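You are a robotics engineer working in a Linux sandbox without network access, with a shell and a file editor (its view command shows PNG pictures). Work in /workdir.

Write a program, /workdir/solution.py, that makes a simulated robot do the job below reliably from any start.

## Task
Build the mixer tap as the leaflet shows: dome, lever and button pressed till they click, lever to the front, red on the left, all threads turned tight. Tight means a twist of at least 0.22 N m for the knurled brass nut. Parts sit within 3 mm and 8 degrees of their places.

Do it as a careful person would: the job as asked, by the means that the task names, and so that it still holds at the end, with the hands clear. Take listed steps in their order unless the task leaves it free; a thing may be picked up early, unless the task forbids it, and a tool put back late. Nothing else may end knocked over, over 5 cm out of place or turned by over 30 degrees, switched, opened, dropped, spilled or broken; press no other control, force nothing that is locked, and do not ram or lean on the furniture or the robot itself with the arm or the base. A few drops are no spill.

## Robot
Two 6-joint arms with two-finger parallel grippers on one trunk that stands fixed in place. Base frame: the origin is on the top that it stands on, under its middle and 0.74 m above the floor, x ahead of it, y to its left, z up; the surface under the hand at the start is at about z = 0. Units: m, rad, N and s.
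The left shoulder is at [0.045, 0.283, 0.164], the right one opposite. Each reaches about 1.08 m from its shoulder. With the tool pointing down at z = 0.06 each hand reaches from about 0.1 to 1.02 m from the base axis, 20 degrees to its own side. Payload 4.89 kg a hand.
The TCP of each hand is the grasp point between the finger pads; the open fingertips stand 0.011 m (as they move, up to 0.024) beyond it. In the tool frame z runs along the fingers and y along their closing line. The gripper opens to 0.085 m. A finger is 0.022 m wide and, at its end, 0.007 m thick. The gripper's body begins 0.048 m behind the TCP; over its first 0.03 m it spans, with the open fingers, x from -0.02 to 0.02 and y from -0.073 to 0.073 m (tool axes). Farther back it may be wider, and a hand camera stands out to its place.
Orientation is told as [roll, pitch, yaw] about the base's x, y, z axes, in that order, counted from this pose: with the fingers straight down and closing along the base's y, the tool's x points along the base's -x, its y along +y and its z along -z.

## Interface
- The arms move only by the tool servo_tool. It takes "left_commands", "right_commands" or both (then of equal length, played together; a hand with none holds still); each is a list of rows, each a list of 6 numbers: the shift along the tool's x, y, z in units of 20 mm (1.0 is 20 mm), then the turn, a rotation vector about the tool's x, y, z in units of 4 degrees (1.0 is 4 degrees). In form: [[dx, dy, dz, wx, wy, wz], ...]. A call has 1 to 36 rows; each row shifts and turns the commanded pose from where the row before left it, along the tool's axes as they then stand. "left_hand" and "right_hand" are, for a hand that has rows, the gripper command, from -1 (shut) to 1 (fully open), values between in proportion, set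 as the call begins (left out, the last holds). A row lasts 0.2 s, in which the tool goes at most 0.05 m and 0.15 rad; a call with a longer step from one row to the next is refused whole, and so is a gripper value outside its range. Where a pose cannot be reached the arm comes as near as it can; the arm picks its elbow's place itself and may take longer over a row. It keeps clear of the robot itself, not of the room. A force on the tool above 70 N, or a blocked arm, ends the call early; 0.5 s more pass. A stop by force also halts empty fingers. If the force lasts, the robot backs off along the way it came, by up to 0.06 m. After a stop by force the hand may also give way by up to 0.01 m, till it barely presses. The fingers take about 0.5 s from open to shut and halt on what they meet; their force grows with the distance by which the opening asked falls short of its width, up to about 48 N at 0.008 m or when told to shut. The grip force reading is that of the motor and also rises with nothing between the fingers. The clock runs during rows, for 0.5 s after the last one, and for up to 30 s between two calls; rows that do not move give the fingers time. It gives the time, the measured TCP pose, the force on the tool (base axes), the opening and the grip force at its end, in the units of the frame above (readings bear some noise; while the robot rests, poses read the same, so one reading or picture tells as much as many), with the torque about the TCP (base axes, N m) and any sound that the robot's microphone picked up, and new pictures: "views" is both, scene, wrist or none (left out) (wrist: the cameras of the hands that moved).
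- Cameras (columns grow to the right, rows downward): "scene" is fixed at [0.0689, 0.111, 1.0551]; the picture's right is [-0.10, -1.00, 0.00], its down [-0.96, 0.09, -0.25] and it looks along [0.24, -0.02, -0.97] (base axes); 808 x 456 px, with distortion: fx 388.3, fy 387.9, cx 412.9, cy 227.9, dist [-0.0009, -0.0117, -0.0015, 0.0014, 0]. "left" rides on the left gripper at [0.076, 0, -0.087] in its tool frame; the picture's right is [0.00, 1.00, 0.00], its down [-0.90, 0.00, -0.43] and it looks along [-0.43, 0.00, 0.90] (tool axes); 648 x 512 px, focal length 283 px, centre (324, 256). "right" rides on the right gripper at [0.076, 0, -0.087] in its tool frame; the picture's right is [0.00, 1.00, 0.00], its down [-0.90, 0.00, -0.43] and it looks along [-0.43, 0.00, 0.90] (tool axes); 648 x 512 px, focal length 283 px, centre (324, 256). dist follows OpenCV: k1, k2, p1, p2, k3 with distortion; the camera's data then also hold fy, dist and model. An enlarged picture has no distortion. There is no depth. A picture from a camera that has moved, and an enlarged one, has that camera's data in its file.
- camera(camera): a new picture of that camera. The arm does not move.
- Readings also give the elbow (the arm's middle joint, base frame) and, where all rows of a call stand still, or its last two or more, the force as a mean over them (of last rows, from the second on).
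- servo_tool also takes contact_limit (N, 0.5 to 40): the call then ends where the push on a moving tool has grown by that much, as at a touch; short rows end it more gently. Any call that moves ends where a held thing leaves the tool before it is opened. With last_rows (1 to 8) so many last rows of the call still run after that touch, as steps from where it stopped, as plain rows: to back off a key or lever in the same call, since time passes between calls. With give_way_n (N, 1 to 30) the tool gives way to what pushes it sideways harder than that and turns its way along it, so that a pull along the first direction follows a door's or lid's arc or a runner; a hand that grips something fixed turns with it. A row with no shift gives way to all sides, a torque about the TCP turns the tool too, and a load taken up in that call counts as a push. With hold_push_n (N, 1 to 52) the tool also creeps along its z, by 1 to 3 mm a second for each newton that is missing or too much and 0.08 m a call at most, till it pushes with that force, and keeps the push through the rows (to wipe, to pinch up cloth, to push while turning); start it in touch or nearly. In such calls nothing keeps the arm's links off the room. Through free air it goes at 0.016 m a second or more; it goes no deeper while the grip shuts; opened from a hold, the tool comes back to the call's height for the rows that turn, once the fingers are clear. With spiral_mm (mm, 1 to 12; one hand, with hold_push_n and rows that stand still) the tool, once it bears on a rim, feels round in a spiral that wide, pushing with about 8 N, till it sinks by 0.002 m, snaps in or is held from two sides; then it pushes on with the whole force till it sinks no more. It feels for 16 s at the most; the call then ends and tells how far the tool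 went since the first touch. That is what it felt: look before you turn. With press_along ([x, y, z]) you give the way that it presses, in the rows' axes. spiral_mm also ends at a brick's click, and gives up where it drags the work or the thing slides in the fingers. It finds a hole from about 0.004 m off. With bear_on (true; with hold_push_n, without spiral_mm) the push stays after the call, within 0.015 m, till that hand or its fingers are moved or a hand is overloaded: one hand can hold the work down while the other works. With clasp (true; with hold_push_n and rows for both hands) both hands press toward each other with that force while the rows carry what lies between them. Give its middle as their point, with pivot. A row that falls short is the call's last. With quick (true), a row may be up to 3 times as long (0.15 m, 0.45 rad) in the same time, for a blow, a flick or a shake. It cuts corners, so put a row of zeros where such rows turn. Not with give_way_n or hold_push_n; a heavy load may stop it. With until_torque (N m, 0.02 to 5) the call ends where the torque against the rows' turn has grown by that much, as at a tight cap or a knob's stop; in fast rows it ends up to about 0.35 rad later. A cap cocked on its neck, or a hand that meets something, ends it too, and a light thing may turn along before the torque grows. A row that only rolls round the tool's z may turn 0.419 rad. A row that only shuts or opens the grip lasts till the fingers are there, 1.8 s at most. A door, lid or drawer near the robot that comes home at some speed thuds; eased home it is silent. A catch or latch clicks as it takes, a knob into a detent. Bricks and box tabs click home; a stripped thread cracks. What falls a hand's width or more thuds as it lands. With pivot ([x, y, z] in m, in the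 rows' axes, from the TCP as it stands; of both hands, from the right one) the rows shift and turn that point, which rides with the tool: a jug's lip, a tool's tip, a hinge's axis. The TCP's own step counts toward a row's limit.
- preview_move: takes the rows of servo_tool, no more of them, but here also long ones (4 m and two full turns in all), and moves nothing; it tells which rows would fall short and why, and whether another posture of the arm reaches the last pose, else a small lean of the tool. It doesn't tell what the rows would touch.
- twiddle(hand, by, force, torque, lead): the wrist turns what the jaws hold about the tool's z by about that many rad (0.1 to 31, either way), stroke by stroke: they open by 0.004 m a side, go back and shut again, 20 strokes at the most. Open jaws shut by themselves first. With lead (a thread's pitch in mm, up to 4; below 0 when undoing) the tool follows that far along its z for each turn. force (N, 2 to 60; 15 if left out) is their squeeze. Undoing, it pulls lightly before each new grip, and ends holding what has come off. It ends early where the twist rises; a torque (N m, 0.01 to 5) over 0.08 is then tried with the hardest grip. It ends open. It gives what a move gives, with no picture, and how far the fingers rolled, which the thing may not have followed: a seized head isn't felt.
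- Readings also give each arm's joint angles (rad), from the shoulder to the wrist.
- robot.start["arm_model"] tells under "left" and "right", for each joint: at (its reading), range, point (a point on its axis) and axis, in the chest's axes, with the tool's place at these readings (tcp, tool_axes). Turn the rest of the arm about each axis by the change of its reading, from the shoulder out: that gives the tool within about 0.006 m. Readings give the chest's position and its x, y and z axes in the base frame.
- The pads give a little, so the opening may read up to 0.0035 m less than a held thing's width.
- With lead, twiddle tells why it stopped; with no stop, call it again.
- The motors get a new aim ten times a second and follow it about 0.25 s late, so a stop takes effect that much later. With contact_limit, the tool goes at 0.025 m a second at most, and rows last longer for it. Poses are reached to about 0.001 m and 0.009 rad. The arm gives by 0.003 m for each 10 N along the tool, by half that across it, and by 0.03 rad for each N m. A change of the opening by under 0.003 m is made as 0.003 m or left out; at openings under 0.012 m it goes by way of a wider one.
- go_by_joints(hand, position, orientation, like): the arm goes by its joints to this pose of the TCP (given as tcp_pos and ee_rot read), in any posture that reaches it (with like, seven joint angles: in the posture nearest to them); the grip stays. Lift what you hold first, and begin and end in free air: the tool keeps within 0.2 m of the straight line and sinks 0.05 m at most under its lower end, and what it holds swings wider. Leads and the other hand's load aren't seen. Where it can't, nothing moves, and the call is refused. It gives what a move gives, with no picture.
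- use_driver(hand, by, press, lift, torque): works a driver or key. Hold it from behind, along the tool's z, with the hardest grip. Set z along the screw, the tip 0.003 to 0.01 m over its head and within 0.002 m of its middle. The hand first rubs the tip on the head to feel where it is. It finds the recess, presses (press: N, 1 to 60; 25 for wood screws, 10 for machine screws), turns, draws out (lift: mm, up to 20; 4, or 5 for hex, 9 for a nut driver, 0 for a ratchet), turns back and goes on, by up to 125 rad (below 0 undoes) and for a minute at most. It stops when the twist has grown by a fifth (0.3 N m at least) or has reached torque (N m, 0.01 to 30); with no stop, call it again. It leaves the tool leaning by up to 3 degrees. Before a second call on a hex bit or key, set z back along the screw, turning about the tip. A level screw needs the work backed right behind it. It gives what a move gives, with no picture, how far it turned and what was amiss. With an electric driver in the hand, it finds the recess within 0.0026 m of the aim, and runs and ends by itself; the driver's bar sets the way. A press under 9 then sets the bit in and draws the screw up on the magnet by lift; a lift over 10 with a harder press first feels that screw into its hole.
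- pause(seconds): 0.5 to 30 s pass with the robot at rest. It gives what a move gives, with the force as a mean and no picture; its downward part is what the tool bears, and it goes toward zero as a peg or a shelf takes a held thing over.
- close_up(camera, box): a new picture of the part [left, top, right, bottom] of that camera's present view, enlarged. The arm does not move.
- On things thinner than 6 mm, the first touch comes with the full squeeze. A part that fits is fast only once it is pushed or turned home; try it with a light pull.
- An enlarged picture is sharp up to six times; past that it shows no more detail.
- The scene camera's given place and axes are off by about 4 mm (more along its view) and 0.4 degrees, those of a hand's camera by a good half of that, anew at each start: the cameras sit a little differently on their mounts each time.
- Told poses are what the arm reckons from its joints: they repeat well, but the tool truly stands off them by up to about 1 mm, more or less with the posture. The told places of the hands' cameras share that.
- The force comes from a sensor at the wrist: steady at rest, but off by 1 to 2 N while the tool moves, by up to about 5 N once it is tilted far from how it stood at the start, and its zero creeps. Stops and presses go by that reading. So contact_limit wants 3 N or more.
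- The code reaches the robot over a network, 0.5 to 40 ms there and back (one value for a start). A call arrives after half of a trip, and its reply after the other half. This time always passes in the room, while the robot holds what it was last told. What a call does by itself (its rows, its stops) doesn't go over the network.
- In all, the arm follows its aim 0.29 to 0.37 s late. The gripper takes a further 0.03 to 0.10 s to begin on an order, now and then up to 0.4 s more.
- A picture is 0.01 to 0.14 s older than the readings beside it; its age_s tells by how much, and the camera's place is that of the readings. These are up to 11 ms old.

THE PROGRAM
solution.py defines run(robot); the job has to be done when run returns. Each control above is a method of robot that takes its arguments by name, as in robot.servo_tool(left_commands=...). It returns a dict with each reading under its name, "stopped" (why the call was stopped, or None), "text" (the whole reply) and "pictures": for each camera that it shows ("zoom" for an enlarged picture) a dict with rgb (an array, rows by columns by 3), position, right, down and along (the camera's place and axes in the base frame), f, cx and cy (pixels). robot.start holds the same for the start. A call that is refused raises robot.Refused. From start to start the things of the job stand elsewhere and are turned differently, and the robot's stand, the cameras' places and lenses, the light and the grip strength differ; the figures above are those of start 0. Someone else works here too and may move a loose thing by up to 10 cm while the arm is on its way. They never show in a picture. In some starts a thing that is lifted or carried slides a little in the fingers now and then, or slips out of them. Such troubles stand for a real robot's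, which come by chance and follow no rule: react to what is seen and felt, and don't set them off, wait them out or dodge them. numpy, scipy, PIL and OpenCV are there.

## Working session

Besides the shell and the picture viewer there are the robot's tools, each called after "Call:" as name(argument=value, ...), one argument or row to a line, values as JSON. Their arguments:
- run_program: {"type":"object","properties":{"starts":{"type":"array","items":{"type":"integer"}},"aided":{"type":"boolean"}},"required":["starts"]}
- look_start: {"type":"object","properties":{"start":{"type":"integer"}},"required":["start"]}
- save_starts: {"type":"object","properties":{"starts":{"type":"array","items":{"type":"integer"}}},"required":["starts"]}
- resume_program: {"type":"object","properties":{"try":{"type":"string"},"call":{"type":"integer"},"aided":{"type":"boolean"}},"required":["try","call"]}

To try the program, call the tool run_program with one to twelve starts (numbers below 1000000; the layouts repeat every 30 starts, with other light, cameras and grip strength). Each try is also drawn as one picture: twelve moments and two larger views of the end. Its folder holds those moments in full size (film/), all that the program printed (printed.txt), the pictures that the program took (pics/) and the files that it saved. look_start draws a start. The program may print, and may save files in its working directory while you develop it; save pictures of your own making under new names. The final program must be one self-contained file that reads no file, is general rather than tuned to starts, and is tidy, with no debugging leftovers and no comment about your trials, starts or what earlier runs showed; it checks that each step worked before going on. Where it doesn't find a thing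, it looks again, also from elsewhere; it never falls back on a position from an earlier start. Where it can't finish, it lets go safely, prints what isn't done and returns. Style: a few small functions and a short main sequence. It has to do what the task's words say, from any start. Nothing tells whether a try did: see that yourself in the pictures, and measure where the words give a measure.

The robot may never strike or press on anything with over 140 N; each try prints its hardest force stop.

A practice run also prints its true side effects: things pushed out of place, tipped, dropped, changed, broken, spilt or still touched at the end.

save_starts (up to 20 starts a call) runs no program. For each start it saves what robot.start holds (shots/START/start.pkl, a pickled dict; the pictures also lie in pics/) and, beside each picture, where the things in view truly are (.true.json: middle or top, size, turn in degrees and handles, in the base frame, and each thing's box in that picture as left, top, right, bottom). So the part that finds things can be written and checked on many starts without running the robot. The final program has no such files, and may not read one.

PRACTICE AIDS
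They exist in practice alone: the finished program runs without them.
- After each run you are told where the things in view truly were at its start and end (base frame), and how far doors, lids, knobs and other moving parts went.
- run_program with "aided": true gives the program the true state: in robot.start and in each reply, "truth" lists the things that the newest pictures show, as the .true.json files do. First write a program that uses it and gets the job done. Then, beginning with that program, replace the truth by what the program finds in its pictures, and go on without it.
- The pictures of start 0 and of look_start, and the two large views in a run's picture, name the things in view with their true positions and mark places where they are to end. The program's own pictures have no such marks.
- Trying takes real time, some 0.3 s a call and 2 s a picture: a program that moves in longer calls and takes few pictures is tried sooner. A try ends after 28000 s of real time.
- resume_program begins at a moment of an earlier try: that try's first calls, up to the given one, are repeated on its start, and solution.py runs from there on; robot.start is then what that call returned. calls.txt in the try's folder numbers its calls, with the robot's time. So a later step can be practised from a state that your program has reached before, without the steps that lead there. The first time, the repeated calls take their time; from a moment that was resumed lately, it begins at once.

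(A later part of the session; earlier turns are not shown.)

View /tmp/a.png

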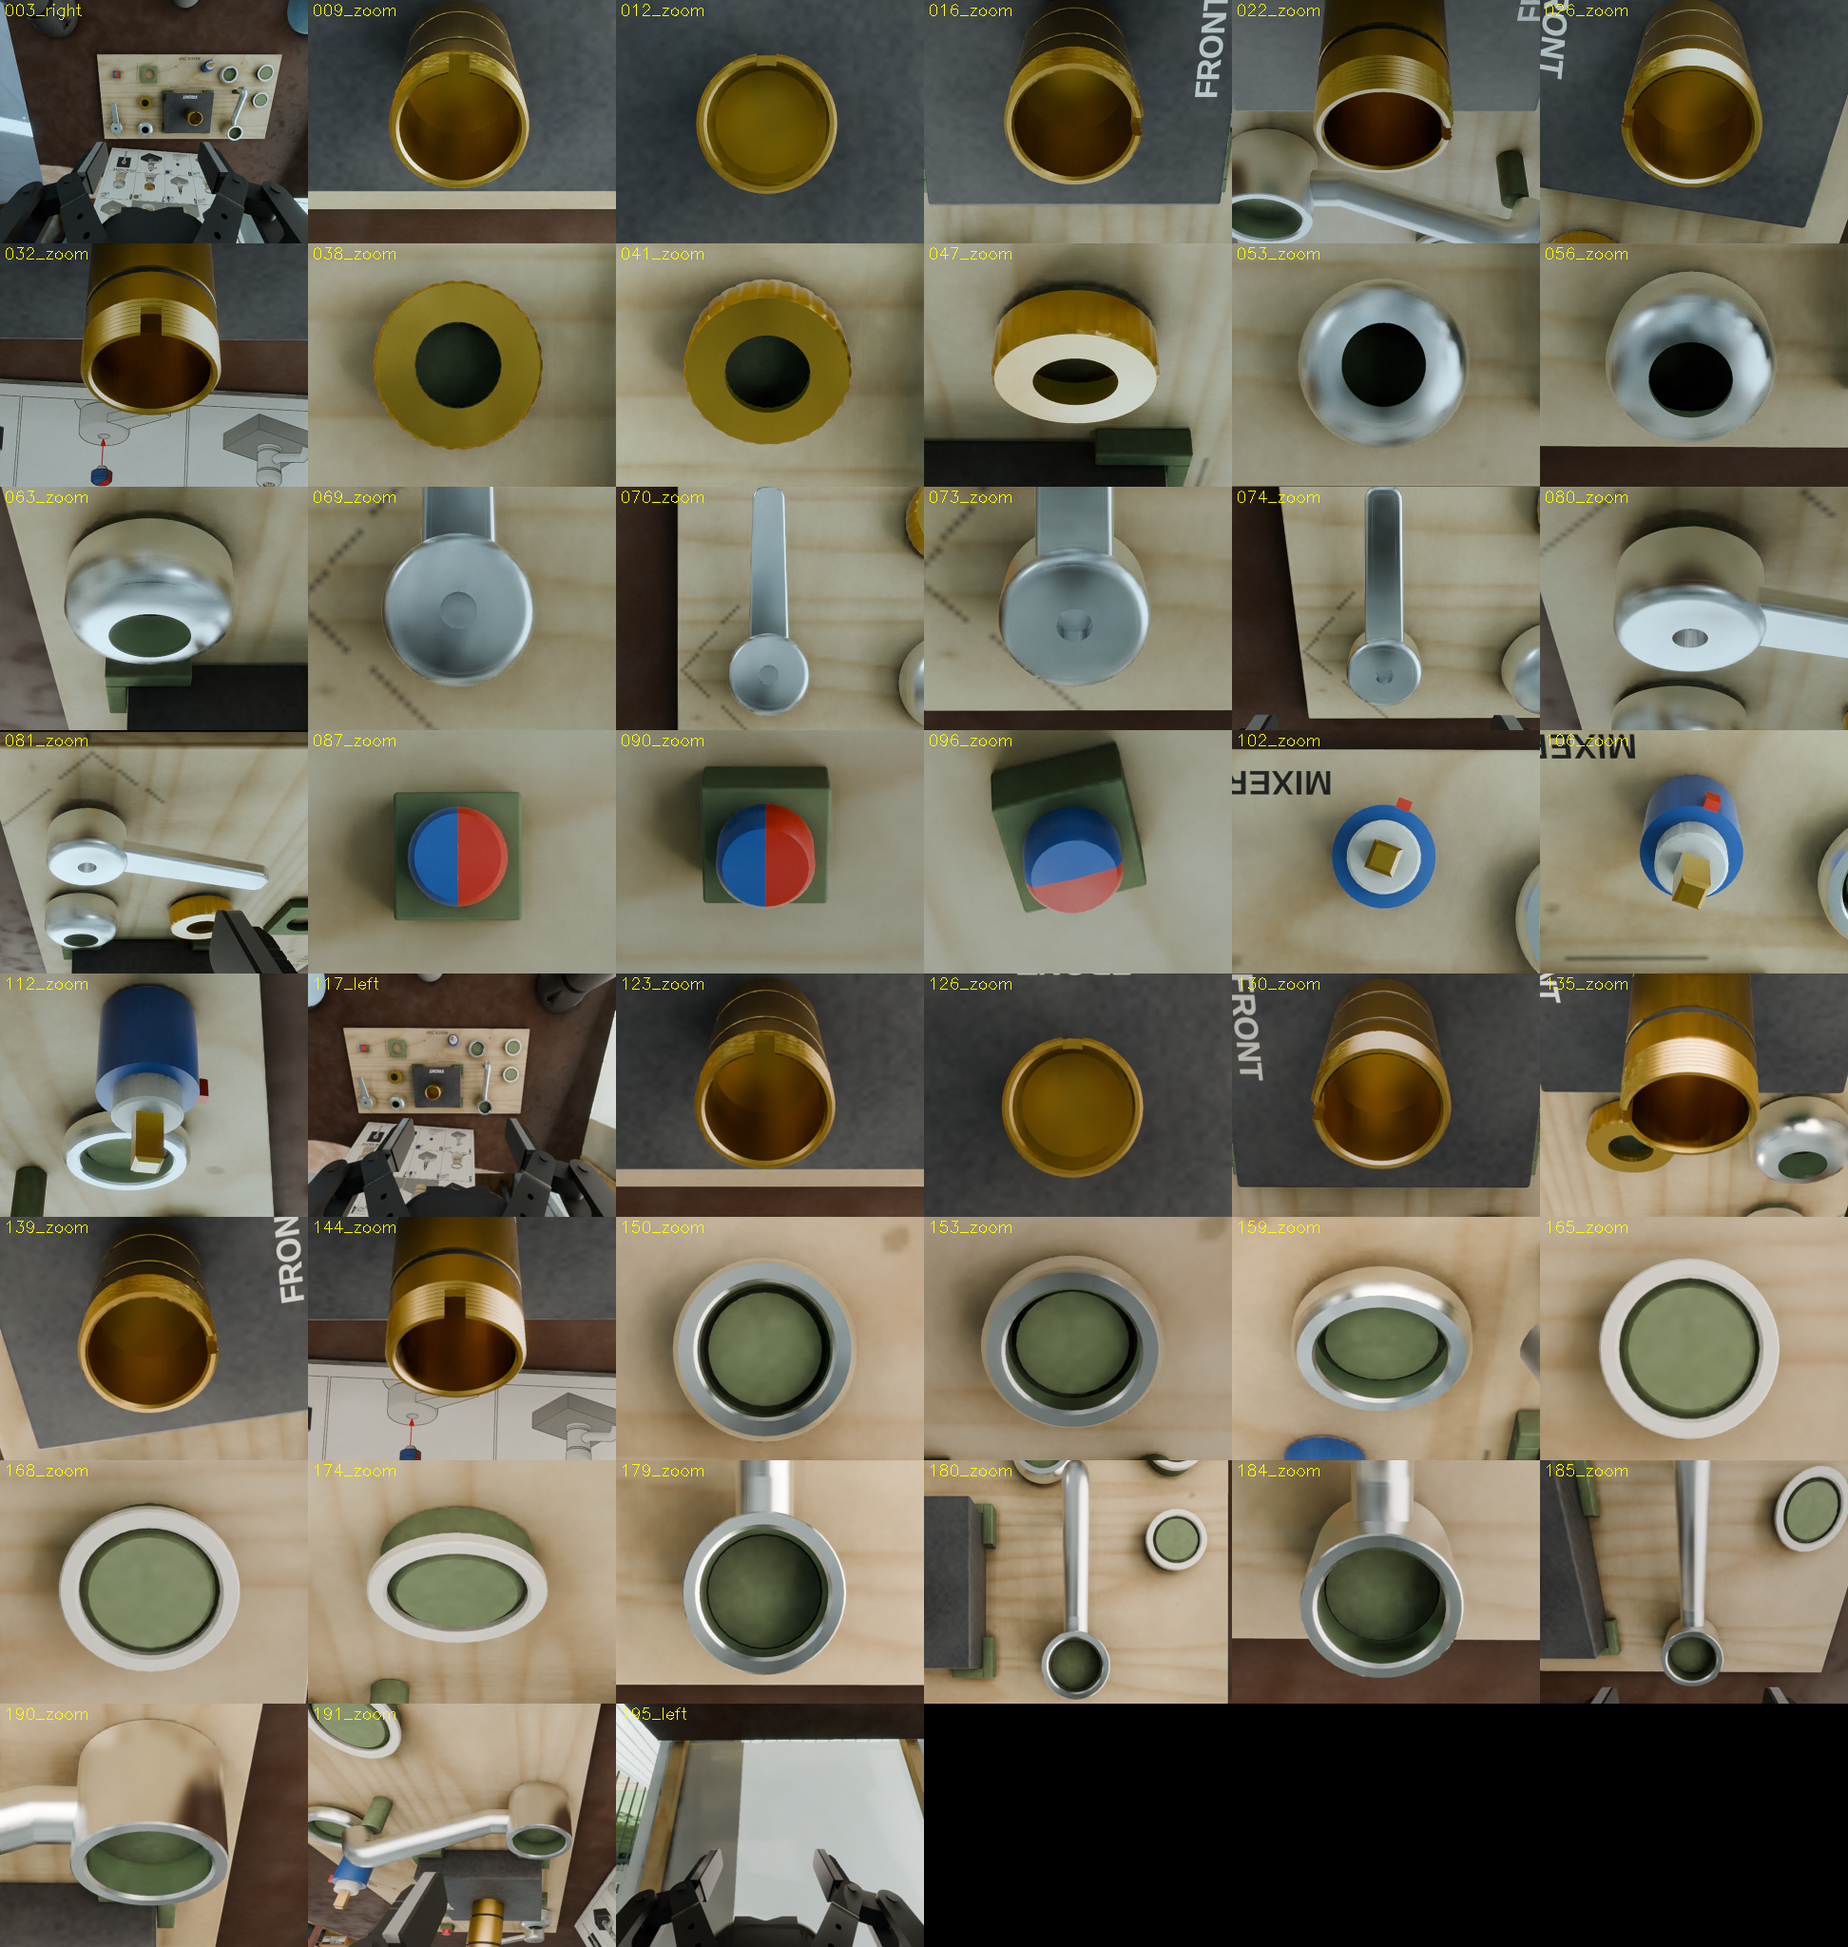

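```bash
cd /workdir; ls; ls dev runs; cat dev/lib0.py; cat solution.py
```

```text
dev
pics
runs
shots
solution.py
start0
tab.py
dev:
lib0.py
mont.py

runs:
002_start1
004_start9
005_start9
006_start9
007_start2
008_start5
009_start5
010_start5
011_start5
012_start5
013_start5
014_start5
015_start5
016_start5
017_start5
018_start2
import numpy as np, cv2, time
from scipy.spatial.transform import Rotation as Rot
DOWN = np.diag([-1.0, 1.0, -1.0])
def rot(axis, deg):
    return Rot.from_euler(axis, deg, degrees=True).as_matrix()
def down(yaw=0, pitch=0, roll=0):
    return rot('z', yaw) @ rot('y', pitch) @ rot('x', roll) @ DOWN
class Arm:
    def __init__(s, robot, side):
        s.robot, s.side = robot, side
        s.take(robot.start)
    def take(s, r):
        s.r = r
        s.p = np.array(r[s.side + '_tcp_pos'], float)
        s.R = Rot.from_euler('xyz', r[s.side + '_ee_rot']).as_matrix() @ DOWN
        s.F = np.array(r[s.side + '_wrist_force'], float)
        s.T = np.array(r[s.side + '_ft_torque'], float)
        s.w = r[s.side + '_opening']
        return r
    def rows(s, p, R, step=0.045, turn=0.14, p0=None, R0=None):
        p0 = s.p if p0 is None else p0
        R0 = s.R if R0 is None else R0
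        rv = Rot.from_matrix(R0.T @ R).as_rotvec()
        n = int(max(1, np.ceil(np.linalg.norm(p - p0) / step), np.ceil(np.linalg.norm(rv) / turn)))
        out = []
        for i in range(n):
            Ri = R0 @ Rot.from_rotvec(rv * i / n).as_matrix()
            out.append(list(Ri.T @ (p - p0) / n / 0.02) + list(np.degrees(rv / n) / 4))
        return out
    def servo(s, rows, width=None, **kw):
        kw[s.side + '_commands'] = [[float(v) for v in r] for r in rows]
        if width is not None: kw[s.side + '_hand'] = float(np.clip(width / 0.085 * 2 - 1, -1, 1))
        return s.take(s.robot.servo_tool(**kw))
    def go(s, p, R=None, width=None, step=0.045, **kw):
        rows = s.rows(np.array(p, float), s.R if R is None else R, step)
        for i in range(0, len(rows), 36):
            r = s.servo(rows[i:i + 36], width, **kw)
            if r['stopped']: break
        return r
    def grip(s, width, n=1):
        return s.servo([[0] * 6] * n, width)
    def show(s, tag=''):
        print(tag, 'p', s.p, 'rot', np.round(np.degrees(s.r[s.side + '_ee_rot']), 2), 'F', s.F, 'T', s.T, 'w', s.w, 'stop', str(s.r['stopped'])[:70])
    def view_from(s, target, R, dist):
        "TCP pose that puts target on the camera's axis at dist"
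        return np.array(target) - R @ (np.array([0.076, 0, -0.087]) + dist * np.array([-0.4303, 0, 0.9026]))
    def zoom(s, X, half):
        pic = s.robot.camera(camera=s.side)['pictures'][s.side]
        d = np.array(X) - pic['position']
        z = d @ pic['along']
        u, v = pic['cx'] + pic['f'] * (d @ pic['right']) / z, pic['cy'] + pic['f'] * (d @ pic['down']) / z
        h = half * pic['f'] / z
        return s.robot.close_up(camera=s.side, box=[int(max(0,u - h)), int(max(0,v - h)), int(min(648,u + h)), int(min(512,v + h))])['pictures']['zoom']
def snap(robot, X, half):
    pic = robot.camera(camera='scene')['pictures']['scene']
    d = np.array(X) - pic['position']
    z = d @ pic['along']
    u, v = pic['cx'] + pic['f'] * (d @ pic['right']) / z, pic['cy'] + pic['f'] * (d @ pic['down']) / z
    h = half * pic['f'] / z
    return robot.close_up(camera='scene', box=[int(max(0,u - h)), int(max(0,v - h)), int(min(808,u + h)), int(min(456,v + h))])
def truth(r, name):
    return [t for t in r.get('truth', []) if t['name'] == name]
def extra(r):
    return [l for l in r['text'].split('\n') if not any(l.startswith(k) for k in ('left_','right_','chest','time_s','left joints','right joints','head pan'))]
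def tell(robot, *names):
    r = robot.camera(camera='scene')
    for t in r.get('truth', []):
        if any(n in t['name'] for n in names): print('   TRUE', t['name'], t['centre'], t['yaw'], t['tilt'], t['foot_top_z'])
def pick(a,X,z,yaw=0,w=0.075,up=0.03,pitch=0):
    R=down(yaw,pitch)
    a.go([*X[:2],0.16],R,width=w); a.go([*X[:2],z+0.02],R); a.go([*X[:2],z],R,contact_limit=8); a.show('at')
    a.grip(0); a.show('grip')
    a.go([*a.p[:2],a.p[2]+up],step=0.015); a.show('lift')
def down_to(a,C,z,R,lim=8,**kw):
    r=a.go([*C[:2],z],R,step=0.005,contact_limit=lim,**kw); a.show('down'); print(extra(r)[1:])
def creep(a,n,fmax,dz=0.05):
    for i in range(n):
        r=a.servo([[0,0,dz,0,0,0]]); print('  ',i,a.p,a.F,a.w,extra(r))
        if a.F[2]>fmax or 'heard' in r['text']: break
import numpy as np, cv2, time
from scipy.spatial.transform import Rotation as Rot
DOWN = np.diag([-1.0, 1.0, -1.0])
def rot(axis, deg):
    return Rot.from_euler(axis, deg, degrees=True).as_matrix()
def down(yaw=0, pitch=0, roll=0):
    return rot('z', yaw) @ rot('y', pitch) @ rot('x', roll) @ DOWN
class Arm:
    def __init__(s, robot, side):
        s.robot, s.side = robot, side
        s.take(robot.start)
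    def take(s, r):
        s.r = r
        s.p = np.array(r[s.side + '_tcp_pos'], float)
        s.R = Rot.from_euler('xyz', r[s.side + '_ee_rot']).as_matrix() @ DOWN
        s.F = np.array(r[s.side + '_wrist_force'], float)
        s.T = np.array(r[s.side + '_ft_torque'], float)
        s.w = r[s.side + '_opening']
        return r
    def rows(s, p, R, step=0.045, turn=0.14, p0=None, R0=None):
        p0 = s.p if p0 is None else p0
        R0 = s.R if R0 is None else R0
        rv = Rot.from_matrix(R0.T @ R).as_rotvec()
        n = int(max(1, np.ceil(np.linalg.norm(p - p0) / step), np.ceil(np.linalg.norm(rv) / turn)))
        out = []
        for i in range(n):
            Ri = R0 @ Rot.from_rotvec(rv * i / n).as_matrix()
            out.append(list(Ri.T @ (p - p0) / n / 0.02) + list(np.degrees(rv / n) / 4))
        return out
    def servo(s, rows, width=None, **kw):
        kw[s.side + '_commands'] = [[float(v) for v in r] for r in rows]
        if width is not None: kw[s.side + '_hand'] = float(np.clip(width / 0.085 * 2 - 1, -1, 1))
        return s.take(s.robot.servo_tool(**kw))
    def go(s, p, R=None, width=None, step=0.045, **kw):
        rows = s.rows(np.array(p, float), s.R if R is None else R, step)
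        for i in range(0, len(rows), 36):
            r = s.servo(rows[i:i + 36], width, **kw)
            if r['stopped']: break
        return r
    def grip(s, width, n=1):
        return s.servo([[0] * 6] * n, width)
    def show(s, tag=''):
        print(tag, 'p', s.p, 'rot', np.round(np.degrees(s.r[s.side + '_ee_rot']), 2), 'F', s.F, 'T', s.T, 'w', s.w, 'stop', str(s.r['stopped'])[:70])
    def view_from(s, target, R, dist):
        "TCP pose that puts target on the camera's axis at dist"
        return np.array(target) - R @ (np.array([0.076, 0, -0.087]) + dist * np.array([-0.4303, 0, 0.9026]))
    def zoom(s, X, half):
        pic = s.robot.camera(camera=s.side)['pictures'][s.side]
        d = np.array(X) - pic['position']
        z = d @ pic['along']
        u, v = pic['cx'] + pic['f'] * (d @ pic['right']) / z, pic['cy'] + pic['f'] * (d @ pic['down']) / z
        h = half * pic['f'] / z
        return s.robot.close_up(camera=s.side, box=[int(max(0,u - h)), int(max(0,v - h)), int(min(648,u + h)), int(min(512,v + h))])['pictures']['zoom']
def snap(robot, X, half):
    pic = robot.camera(camera='scene')['pictures']['scene']
    d = np.array(X) - pic['position']
    z = d @ pic['along']
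    u, v = pic['cx'] + pic['f'] * (d @ pic['right']) / z, pic['cy'] + pic['f'] * (d @ pic['down']) / z
    h = half * pic['f'] / z
    return robot.close_up(camera='scene', box=[int(max(0,u - h)), int(max(0,v - h)), int(min(808,u + h)), int(min(456,v + h))])
def truth(r, name):
    return [t for t in r.get('truth', []) if t['name'] == name]
def extra(r):
    return [l for l in r['text'].split('\n') if not any(l.startswith(k) for k in ('left_','right_','chest','time_s','left joints','right joints','head pan'))]
def tell(robot, *names):
    r = robot.camera(camera='scene')
    for t in r.get('truth', []):
        if any(n in t['name'] for n in names): print('   TRUE', t['name'], t['centre'], t['yaw'], t['tilt'], t['foot_top_z'])
def pick(a,X,z,yaw=0,w=0.075,up=0.03,pitch=0):
    R=down(yaw,pitch)
    a.go([*X[:2],0.16],R,width=w); a.go([*X[:2],z+0.02],R); a.go([*X[:2],z],R,contact_limit=8); a.show('at')
    a.grip(0); a.show('grip')
    a.go([*a.p[:2],a.p[2]+up],step=0.015); a.show('lift')
def down_to(a,C,z,R,lim=8,**kw):
    r=a.go([*C[:2],z],R,step=0.005,contact_limit=lim,**kw); a.show('down'); print(extra(r)[1:])
def creep(a,n,fmax,dz=0.05):
    for i in range(n):
        r=a.servo([[0,0,dz,0,0,0]]); print('  ',i,a.p,a.F,a.w,extra(r))
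        if a.F[2]>fmax or 'heard' in r['text']: break
import pickle
def run(robot):
    L, Rr = Arm(robot,'left'), Arm(robot,'right')
    B=np.array([0.34,0.02,0]); data=[]
    def shot(a,X,half,tag):
        c=a.p+a.R@np.array([0.076,0,-0.087]); d=a.R.T@(X-c)
        z=d@[-0.4303,0,0.9026]; u=324+283*d[1]/z; v=256+283*(d@[-0.9026,0,-0.4303])/z; h=half*283/z
        r=robot.close_up(camera=a.side, box=[int(max(0,u-h)),int(max(0,v-h)),int(min(648,u+h)),int(min(512,v+h))])
        data.append(dict(tag=tag,side=a.side,p=a.p,R=a.R,pic=r['pictures']['zoom']))
    def look(a,X,yaw,pitch,dist,half,tag):
        X=B+X; R=down(yaw,pitch); p=a.view_from(X,R,dist)
        if np.linalg.norm(p-a.p)>0.05: a.go([*a.p[:2],max(a.p[2],0.2)]); a.go([*p[:2],max(p[2],0.2)],R)
        a.go(p,R,contact_limit=None) if False else a.go(p,R)
        a.take(robot.pause(seconds=0.5))
        shot(a,X,half,tag)
    def plain(a,tag):
        r=robot.camera(camera=a.side); data.append(dict(tag=tag,side=a.side,p=a.p,R=a.R,pic=r['pictures'][a.side]))
    L.go([0.45,0.42,0.35]); 
    Rr.go([0.36,-0.1,0.40],down(0,12)); plain(Rr,'survey')
    for yaw,pitch,d in [(0,0,0.17),(0,25,0.2),(90,0,0.17),(90,-25,0.2),(-80,0,0.17),(0,-25,0.2)]:
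        look(Rr,[0.045,0,0.125],yaw,pitch,d,0.036,'column')
    for tag,X,half in [('nut',[0.01,-0.15,0.028],0.036),('dome',[0.105,-0.15,0.033],0.04),('lever',[0.1,-0.255,0.035],0.035),('button',[-0.085,-0.245,0.03],0.022),('cartridge',[-0.11,0.056,0.05],0.04)]:
        for yaw,pitch,d in [(0,25,0.2),(0,0,0.18),(90,-30,0.2)] if tag!='cartridge' else [(0,25,0.22),(0,0,0.2),(80,-30,0.22)]:
            look(Rr,X,yaw,pitch,d,half,tag)
            if tag=='lever': shot(Rr,B+X-[0.035,0,0],0.065,'lever all')
    Rr.go([*Rr.p[:2],0.3]); Rr.go([0.45,-0.42,0.35],down(0))
    L.go([0.36,0.1,0.40],down(0,12)); plain(L,'survey')
    for yaw,pitch,d in [(0,0,0.17),(0,25,0.2),(-90,0,0.17),(-90,-25,0.2),(80,0,0.17),(0,-25,0.2)]:
        look(L,[0.045,0,0.125],yaw,pitch,d,0.036,'column')
    for tag,X,half in [('base',[-0.085,0.135,0.028],0.038),('glide',[0,0.255,0.029],0.036),('spout',[0.112,0.165,0.045],0.042)]:
        for yaw,pitch,d in [(0,25,0.21),(0,0,0.19),(-90,-30,0.22)]:
            look(L,X,yaw,pitch,d,half,tag)
            if tag=='spout': shot(L,B+X-[0.065,0,0],0.1,'spout all')
    L.go([*L.p[:2],0.3]); L.go([0.45,0.42,0.35],down(90,-50)); plain(L,'room')
    pickle.dump(data,open('geo.pkl','wb'))
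```

```bash
cd /workdir; ls runs/018_start2 runs/018_start2/pics | head -80; cat dev/mont.py; python -c "
import pickle
d=pickle.load(open('runs/018_start2/geo.pkl','rb'))
for i,e in enumerate(d): print(i,e['tag'],e['side'],e['p'].round(3),e['pic']['rgb'].shape,round(e['pic']['f']), list(e['pic'].keys()) if i==0 else '')
"
```

```text
runs/018_start2:
calls.txt
film
film.png
geo.pkl
pics
printed.txt
solution.py

runs/018_start2/pics:
000_left.json
000_left.png
000_right.json
000_right.png
000_scene.json
000_scene.png
003_right.json
003_right.png
009_zoom.json
009_zoom.png
012_zoom.json
012_zoom.png
016_zoom.json
016_zoom.png
022_zoom.json
022_zoom.png
026_zoom.json
026_zoom.png
032_zoom.json
032_zoom.png
038_zoom.json
038_zoom.png
041_zoom.json
041_zoom.png
047_zoom.json
047_zoom.png
053_zoom.json
053_zoom.png
056_zoom.json
056_zoom.png
063_zoom.json
063_zoom.png
069_zoom.json
069_zoom.png
070_zoom.json
070_zoom.png
073_zoom.json
073_zoom.png
074_zoom.json
074_zoom.png
080_zoom.json
080_zoom.png
081_zoom.json
081_zoom.png
087_zoom.json
087_zoom.png
090_zoom.json
090_zoom.png
096_zoom.json
096_zoom.png
102_zoom.json
102_zoom.png
106_zoom.json
106_zoom.png
112_zoom.json
112_zoom.png
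117_left.json
117_left.png
123_zoom.json
123_zoom.png
126_zoom.json
126_zoom.png
130_zoom.json
130_zoom.png
135_zoom.json
135_zoom.png
139_zoom.json
139_zoom.png
144_zoom.json
144_zoom.png
import sys,cv2,numpy as np,os
# usage: mont.py out cols height files...
out,cols,h=sys.argv[1],int(sys.argv[2]),int(sys.argv[3])
ims=[]
for f in sys.argv[4:]:
    im=cv2.imread(f); im=cv2.resize(im,(int(im.shape[1]*h/im.shape[0]),h),interpolation=cv2.INTER_AREA)
    cv2.putText(im,os.path.basename(f)[:-4],(4,16),0,0.55,(0,255,255),1); ims.append(im)
w=max(i.shape[1] for i in ims)
ims=[np.pad(i,((0,0),(0,w-i.shape[1]),(0,0))) for i in ims]
while len(ims)%cols: ims.append(np.zeros_like(ims[0]))
cv2.imwrite(out,np.vstack([np.hstack(ims[i:i+cols]) for i in range(0,len(ims),cols)]))
0 survey right [ 0.359 -0.1    0.4  ] (512, 648, 3) 283 ['position', 'right', 'down', 'along', 'f', 'cx', 'cy', 'age_s', 'rgb']
1 column right [0.388 0.02  0.192] (512, 648, 3) 1209 
2 column right [0.415 0.02  0.214] (512, 648, 3) 1422 
3 column right [0.385 0.023 0.191] (512, 648, 3) 1209 
4 column right [ 0.385 -0.028  0.205] (512, 648, 3) 1422 
5 column right [0.386 0.017 0.192] (512, 648, 3) 1219 
6 column right [0.336 0.02  0.205] (512, 648, 3) 1422 
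7 nut right [ 0.379 -0.13   0.117] (512, 648, 3) 1422 
8 nut right [ 0.349 -0.13   0.104] (512, 648, 3) 1272 
9 nut right [ 0.349 -0.186  0.104] (512, 648, 3) 1422 
10 dome right [ 0.475 -0.13   0.122] (512, 648, 3) 1284 
11 dome right [ 0.444 -0.13   0.108] (512, 648, 3) 1151 
12 dome right [ 0.445 -0.186  0.109] (512, 648, 3) 1284 
13 lever right [ 0.471 -0.235  0.124] (512, 648, 3) 1465 
14 lever all right [ 0.471 -0.235  0.124] (512, 648, 3) 788 
15 lever right [ 0.438 -0.235  0.111] (512, 648, 3) 1319 
16 lever all right [ 0.438 -0.235  0.111] (512, 648, 3) 653 
17 lever right [ 0.44  -0.291  0.112] (512, 648, 3) 1480 
18 lever all right [ 0.44  -0.291  0.112] (512, 648, 3) 788 
19 button right [ 0.286 -0.225  0.119] (512, 648, 3) 2339 
20 button right [ 0.253 -0.225  0.106] (512, 648, 3) 2102 
21 button right [ 0.255 -0.272  0.2  ] (512, 648, 3) 2960 
22 cartridge right [0.26  0.076 0.159] (512, 648, 3) 1408 
23 cartridge right [0.22  0.076 0.144] (512, 648, 3) 1284 
24 cartridge right [0.217 0.005 0.137] (512, 648, 3) 1408 
25 survey left [0.361 0.1   0.398] (512, 648, 3) 283 
26 column left [0.388 0.02  0.191] (512, 648, 3) 1209 
27 column left [0.415 0.02  0.214] (512, 648, 3) 1422 
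28 column left [0.385 0.018 0.192] (512, 648, 3) 1209 
29 column left [0.386 0.069 0.206] (512, 648, 3) 1422 
30 column left [0.385 0.023 0.191] (512, 648, 3) 1209 
31 column left [0.337 0.019 0.205] (512, 648, 3) 1422 
32 base left [0.285 0.155 0.127] (512, 648, 3) 1422 
33 base left [0.25  0.155 0.113] (512, 648, 3) 1284 
34 base left [0.255 0.227 0.163] (512, 648, 3) 1648 
35 glide left [0.37  0.275 0.128] (512, 648, 3) 1495 
36 glide left [0.334 0.275 0.113] (512, 648, 3) 1356 
37 glide left [0.34  0.347 0.116] (512, 648, 3) 1560 
38 spout left [0.482 0.185 0.144] (512, 648, 3) 1284 
39 spout all left [0.482 0.185 0.144] (512, 648, 3) 539 
40 spout left [0.446 0.185 0.13 ] (512, 648, 3) 1160 
41 spout all left [0.446 0.185 0.13 ] (512, 648, 3) 444 
42 spout left [0.452 0.257 0.133] (512, 648, 3) 1343 
43 spout all left [0.452 0.257 0.133] (512, 648, 3) 564 
44 room left [0.45  0.42  0.349] (512, 648, 3) 283 
```

View /workdir/start0/pics/000_scene.png

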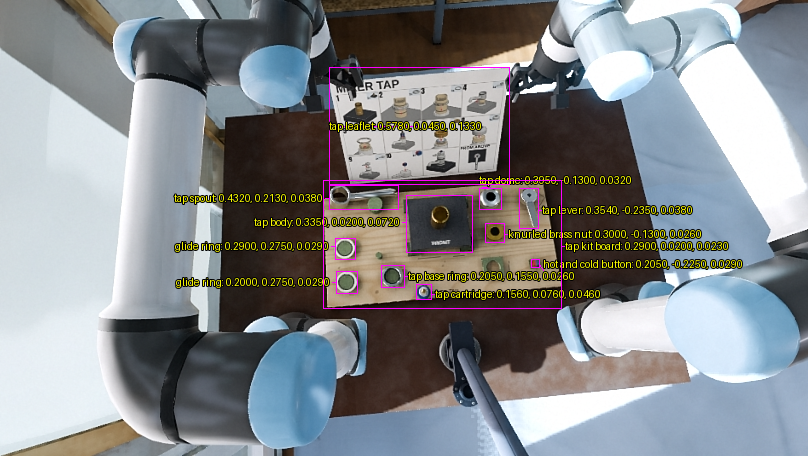

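```bash
cd /workdir; cat > dev/geo_m.py <<'E'
import pickle,cv2,numpy as np,sys
d=pickle.load(open('runs/018_start2/geo.pkl','rb'))
def mont(idx,out,cols,h):
    ims=[]
    for i in idx:
        im=cv2.cvtColor(d[i]['pic']['rgb'],cv2.COLOR_RGB2BGR); im=cv2.resize(im,(int(im.shape[1]*h/im.shape[0]),h),interpolation=cv2.INTER_AREA)
        cv2.putText(im,str(i)+d[i]['tag'],(4,16),0,0.55,(0,255,255),1); ims.append(im)
    while len(ims)%cols: ims.append(np.zeros_like(ims[0]))
    cv2.imwrite(out,np.vstack([np.hstack(ims[i:i+cols]) for i in range(0,len(ims),cols)]))
mont(range(1,13),'pics/m1.png',4,380)
mont(range(13,25),'pics/m2.png',4,380)
mont(range(32,44),'pics/m3.png',4,380)
mont([0,25,44],'pics/m4.png',3,512)
E
python dev/geo_m.py
```

```text
(no output)
```

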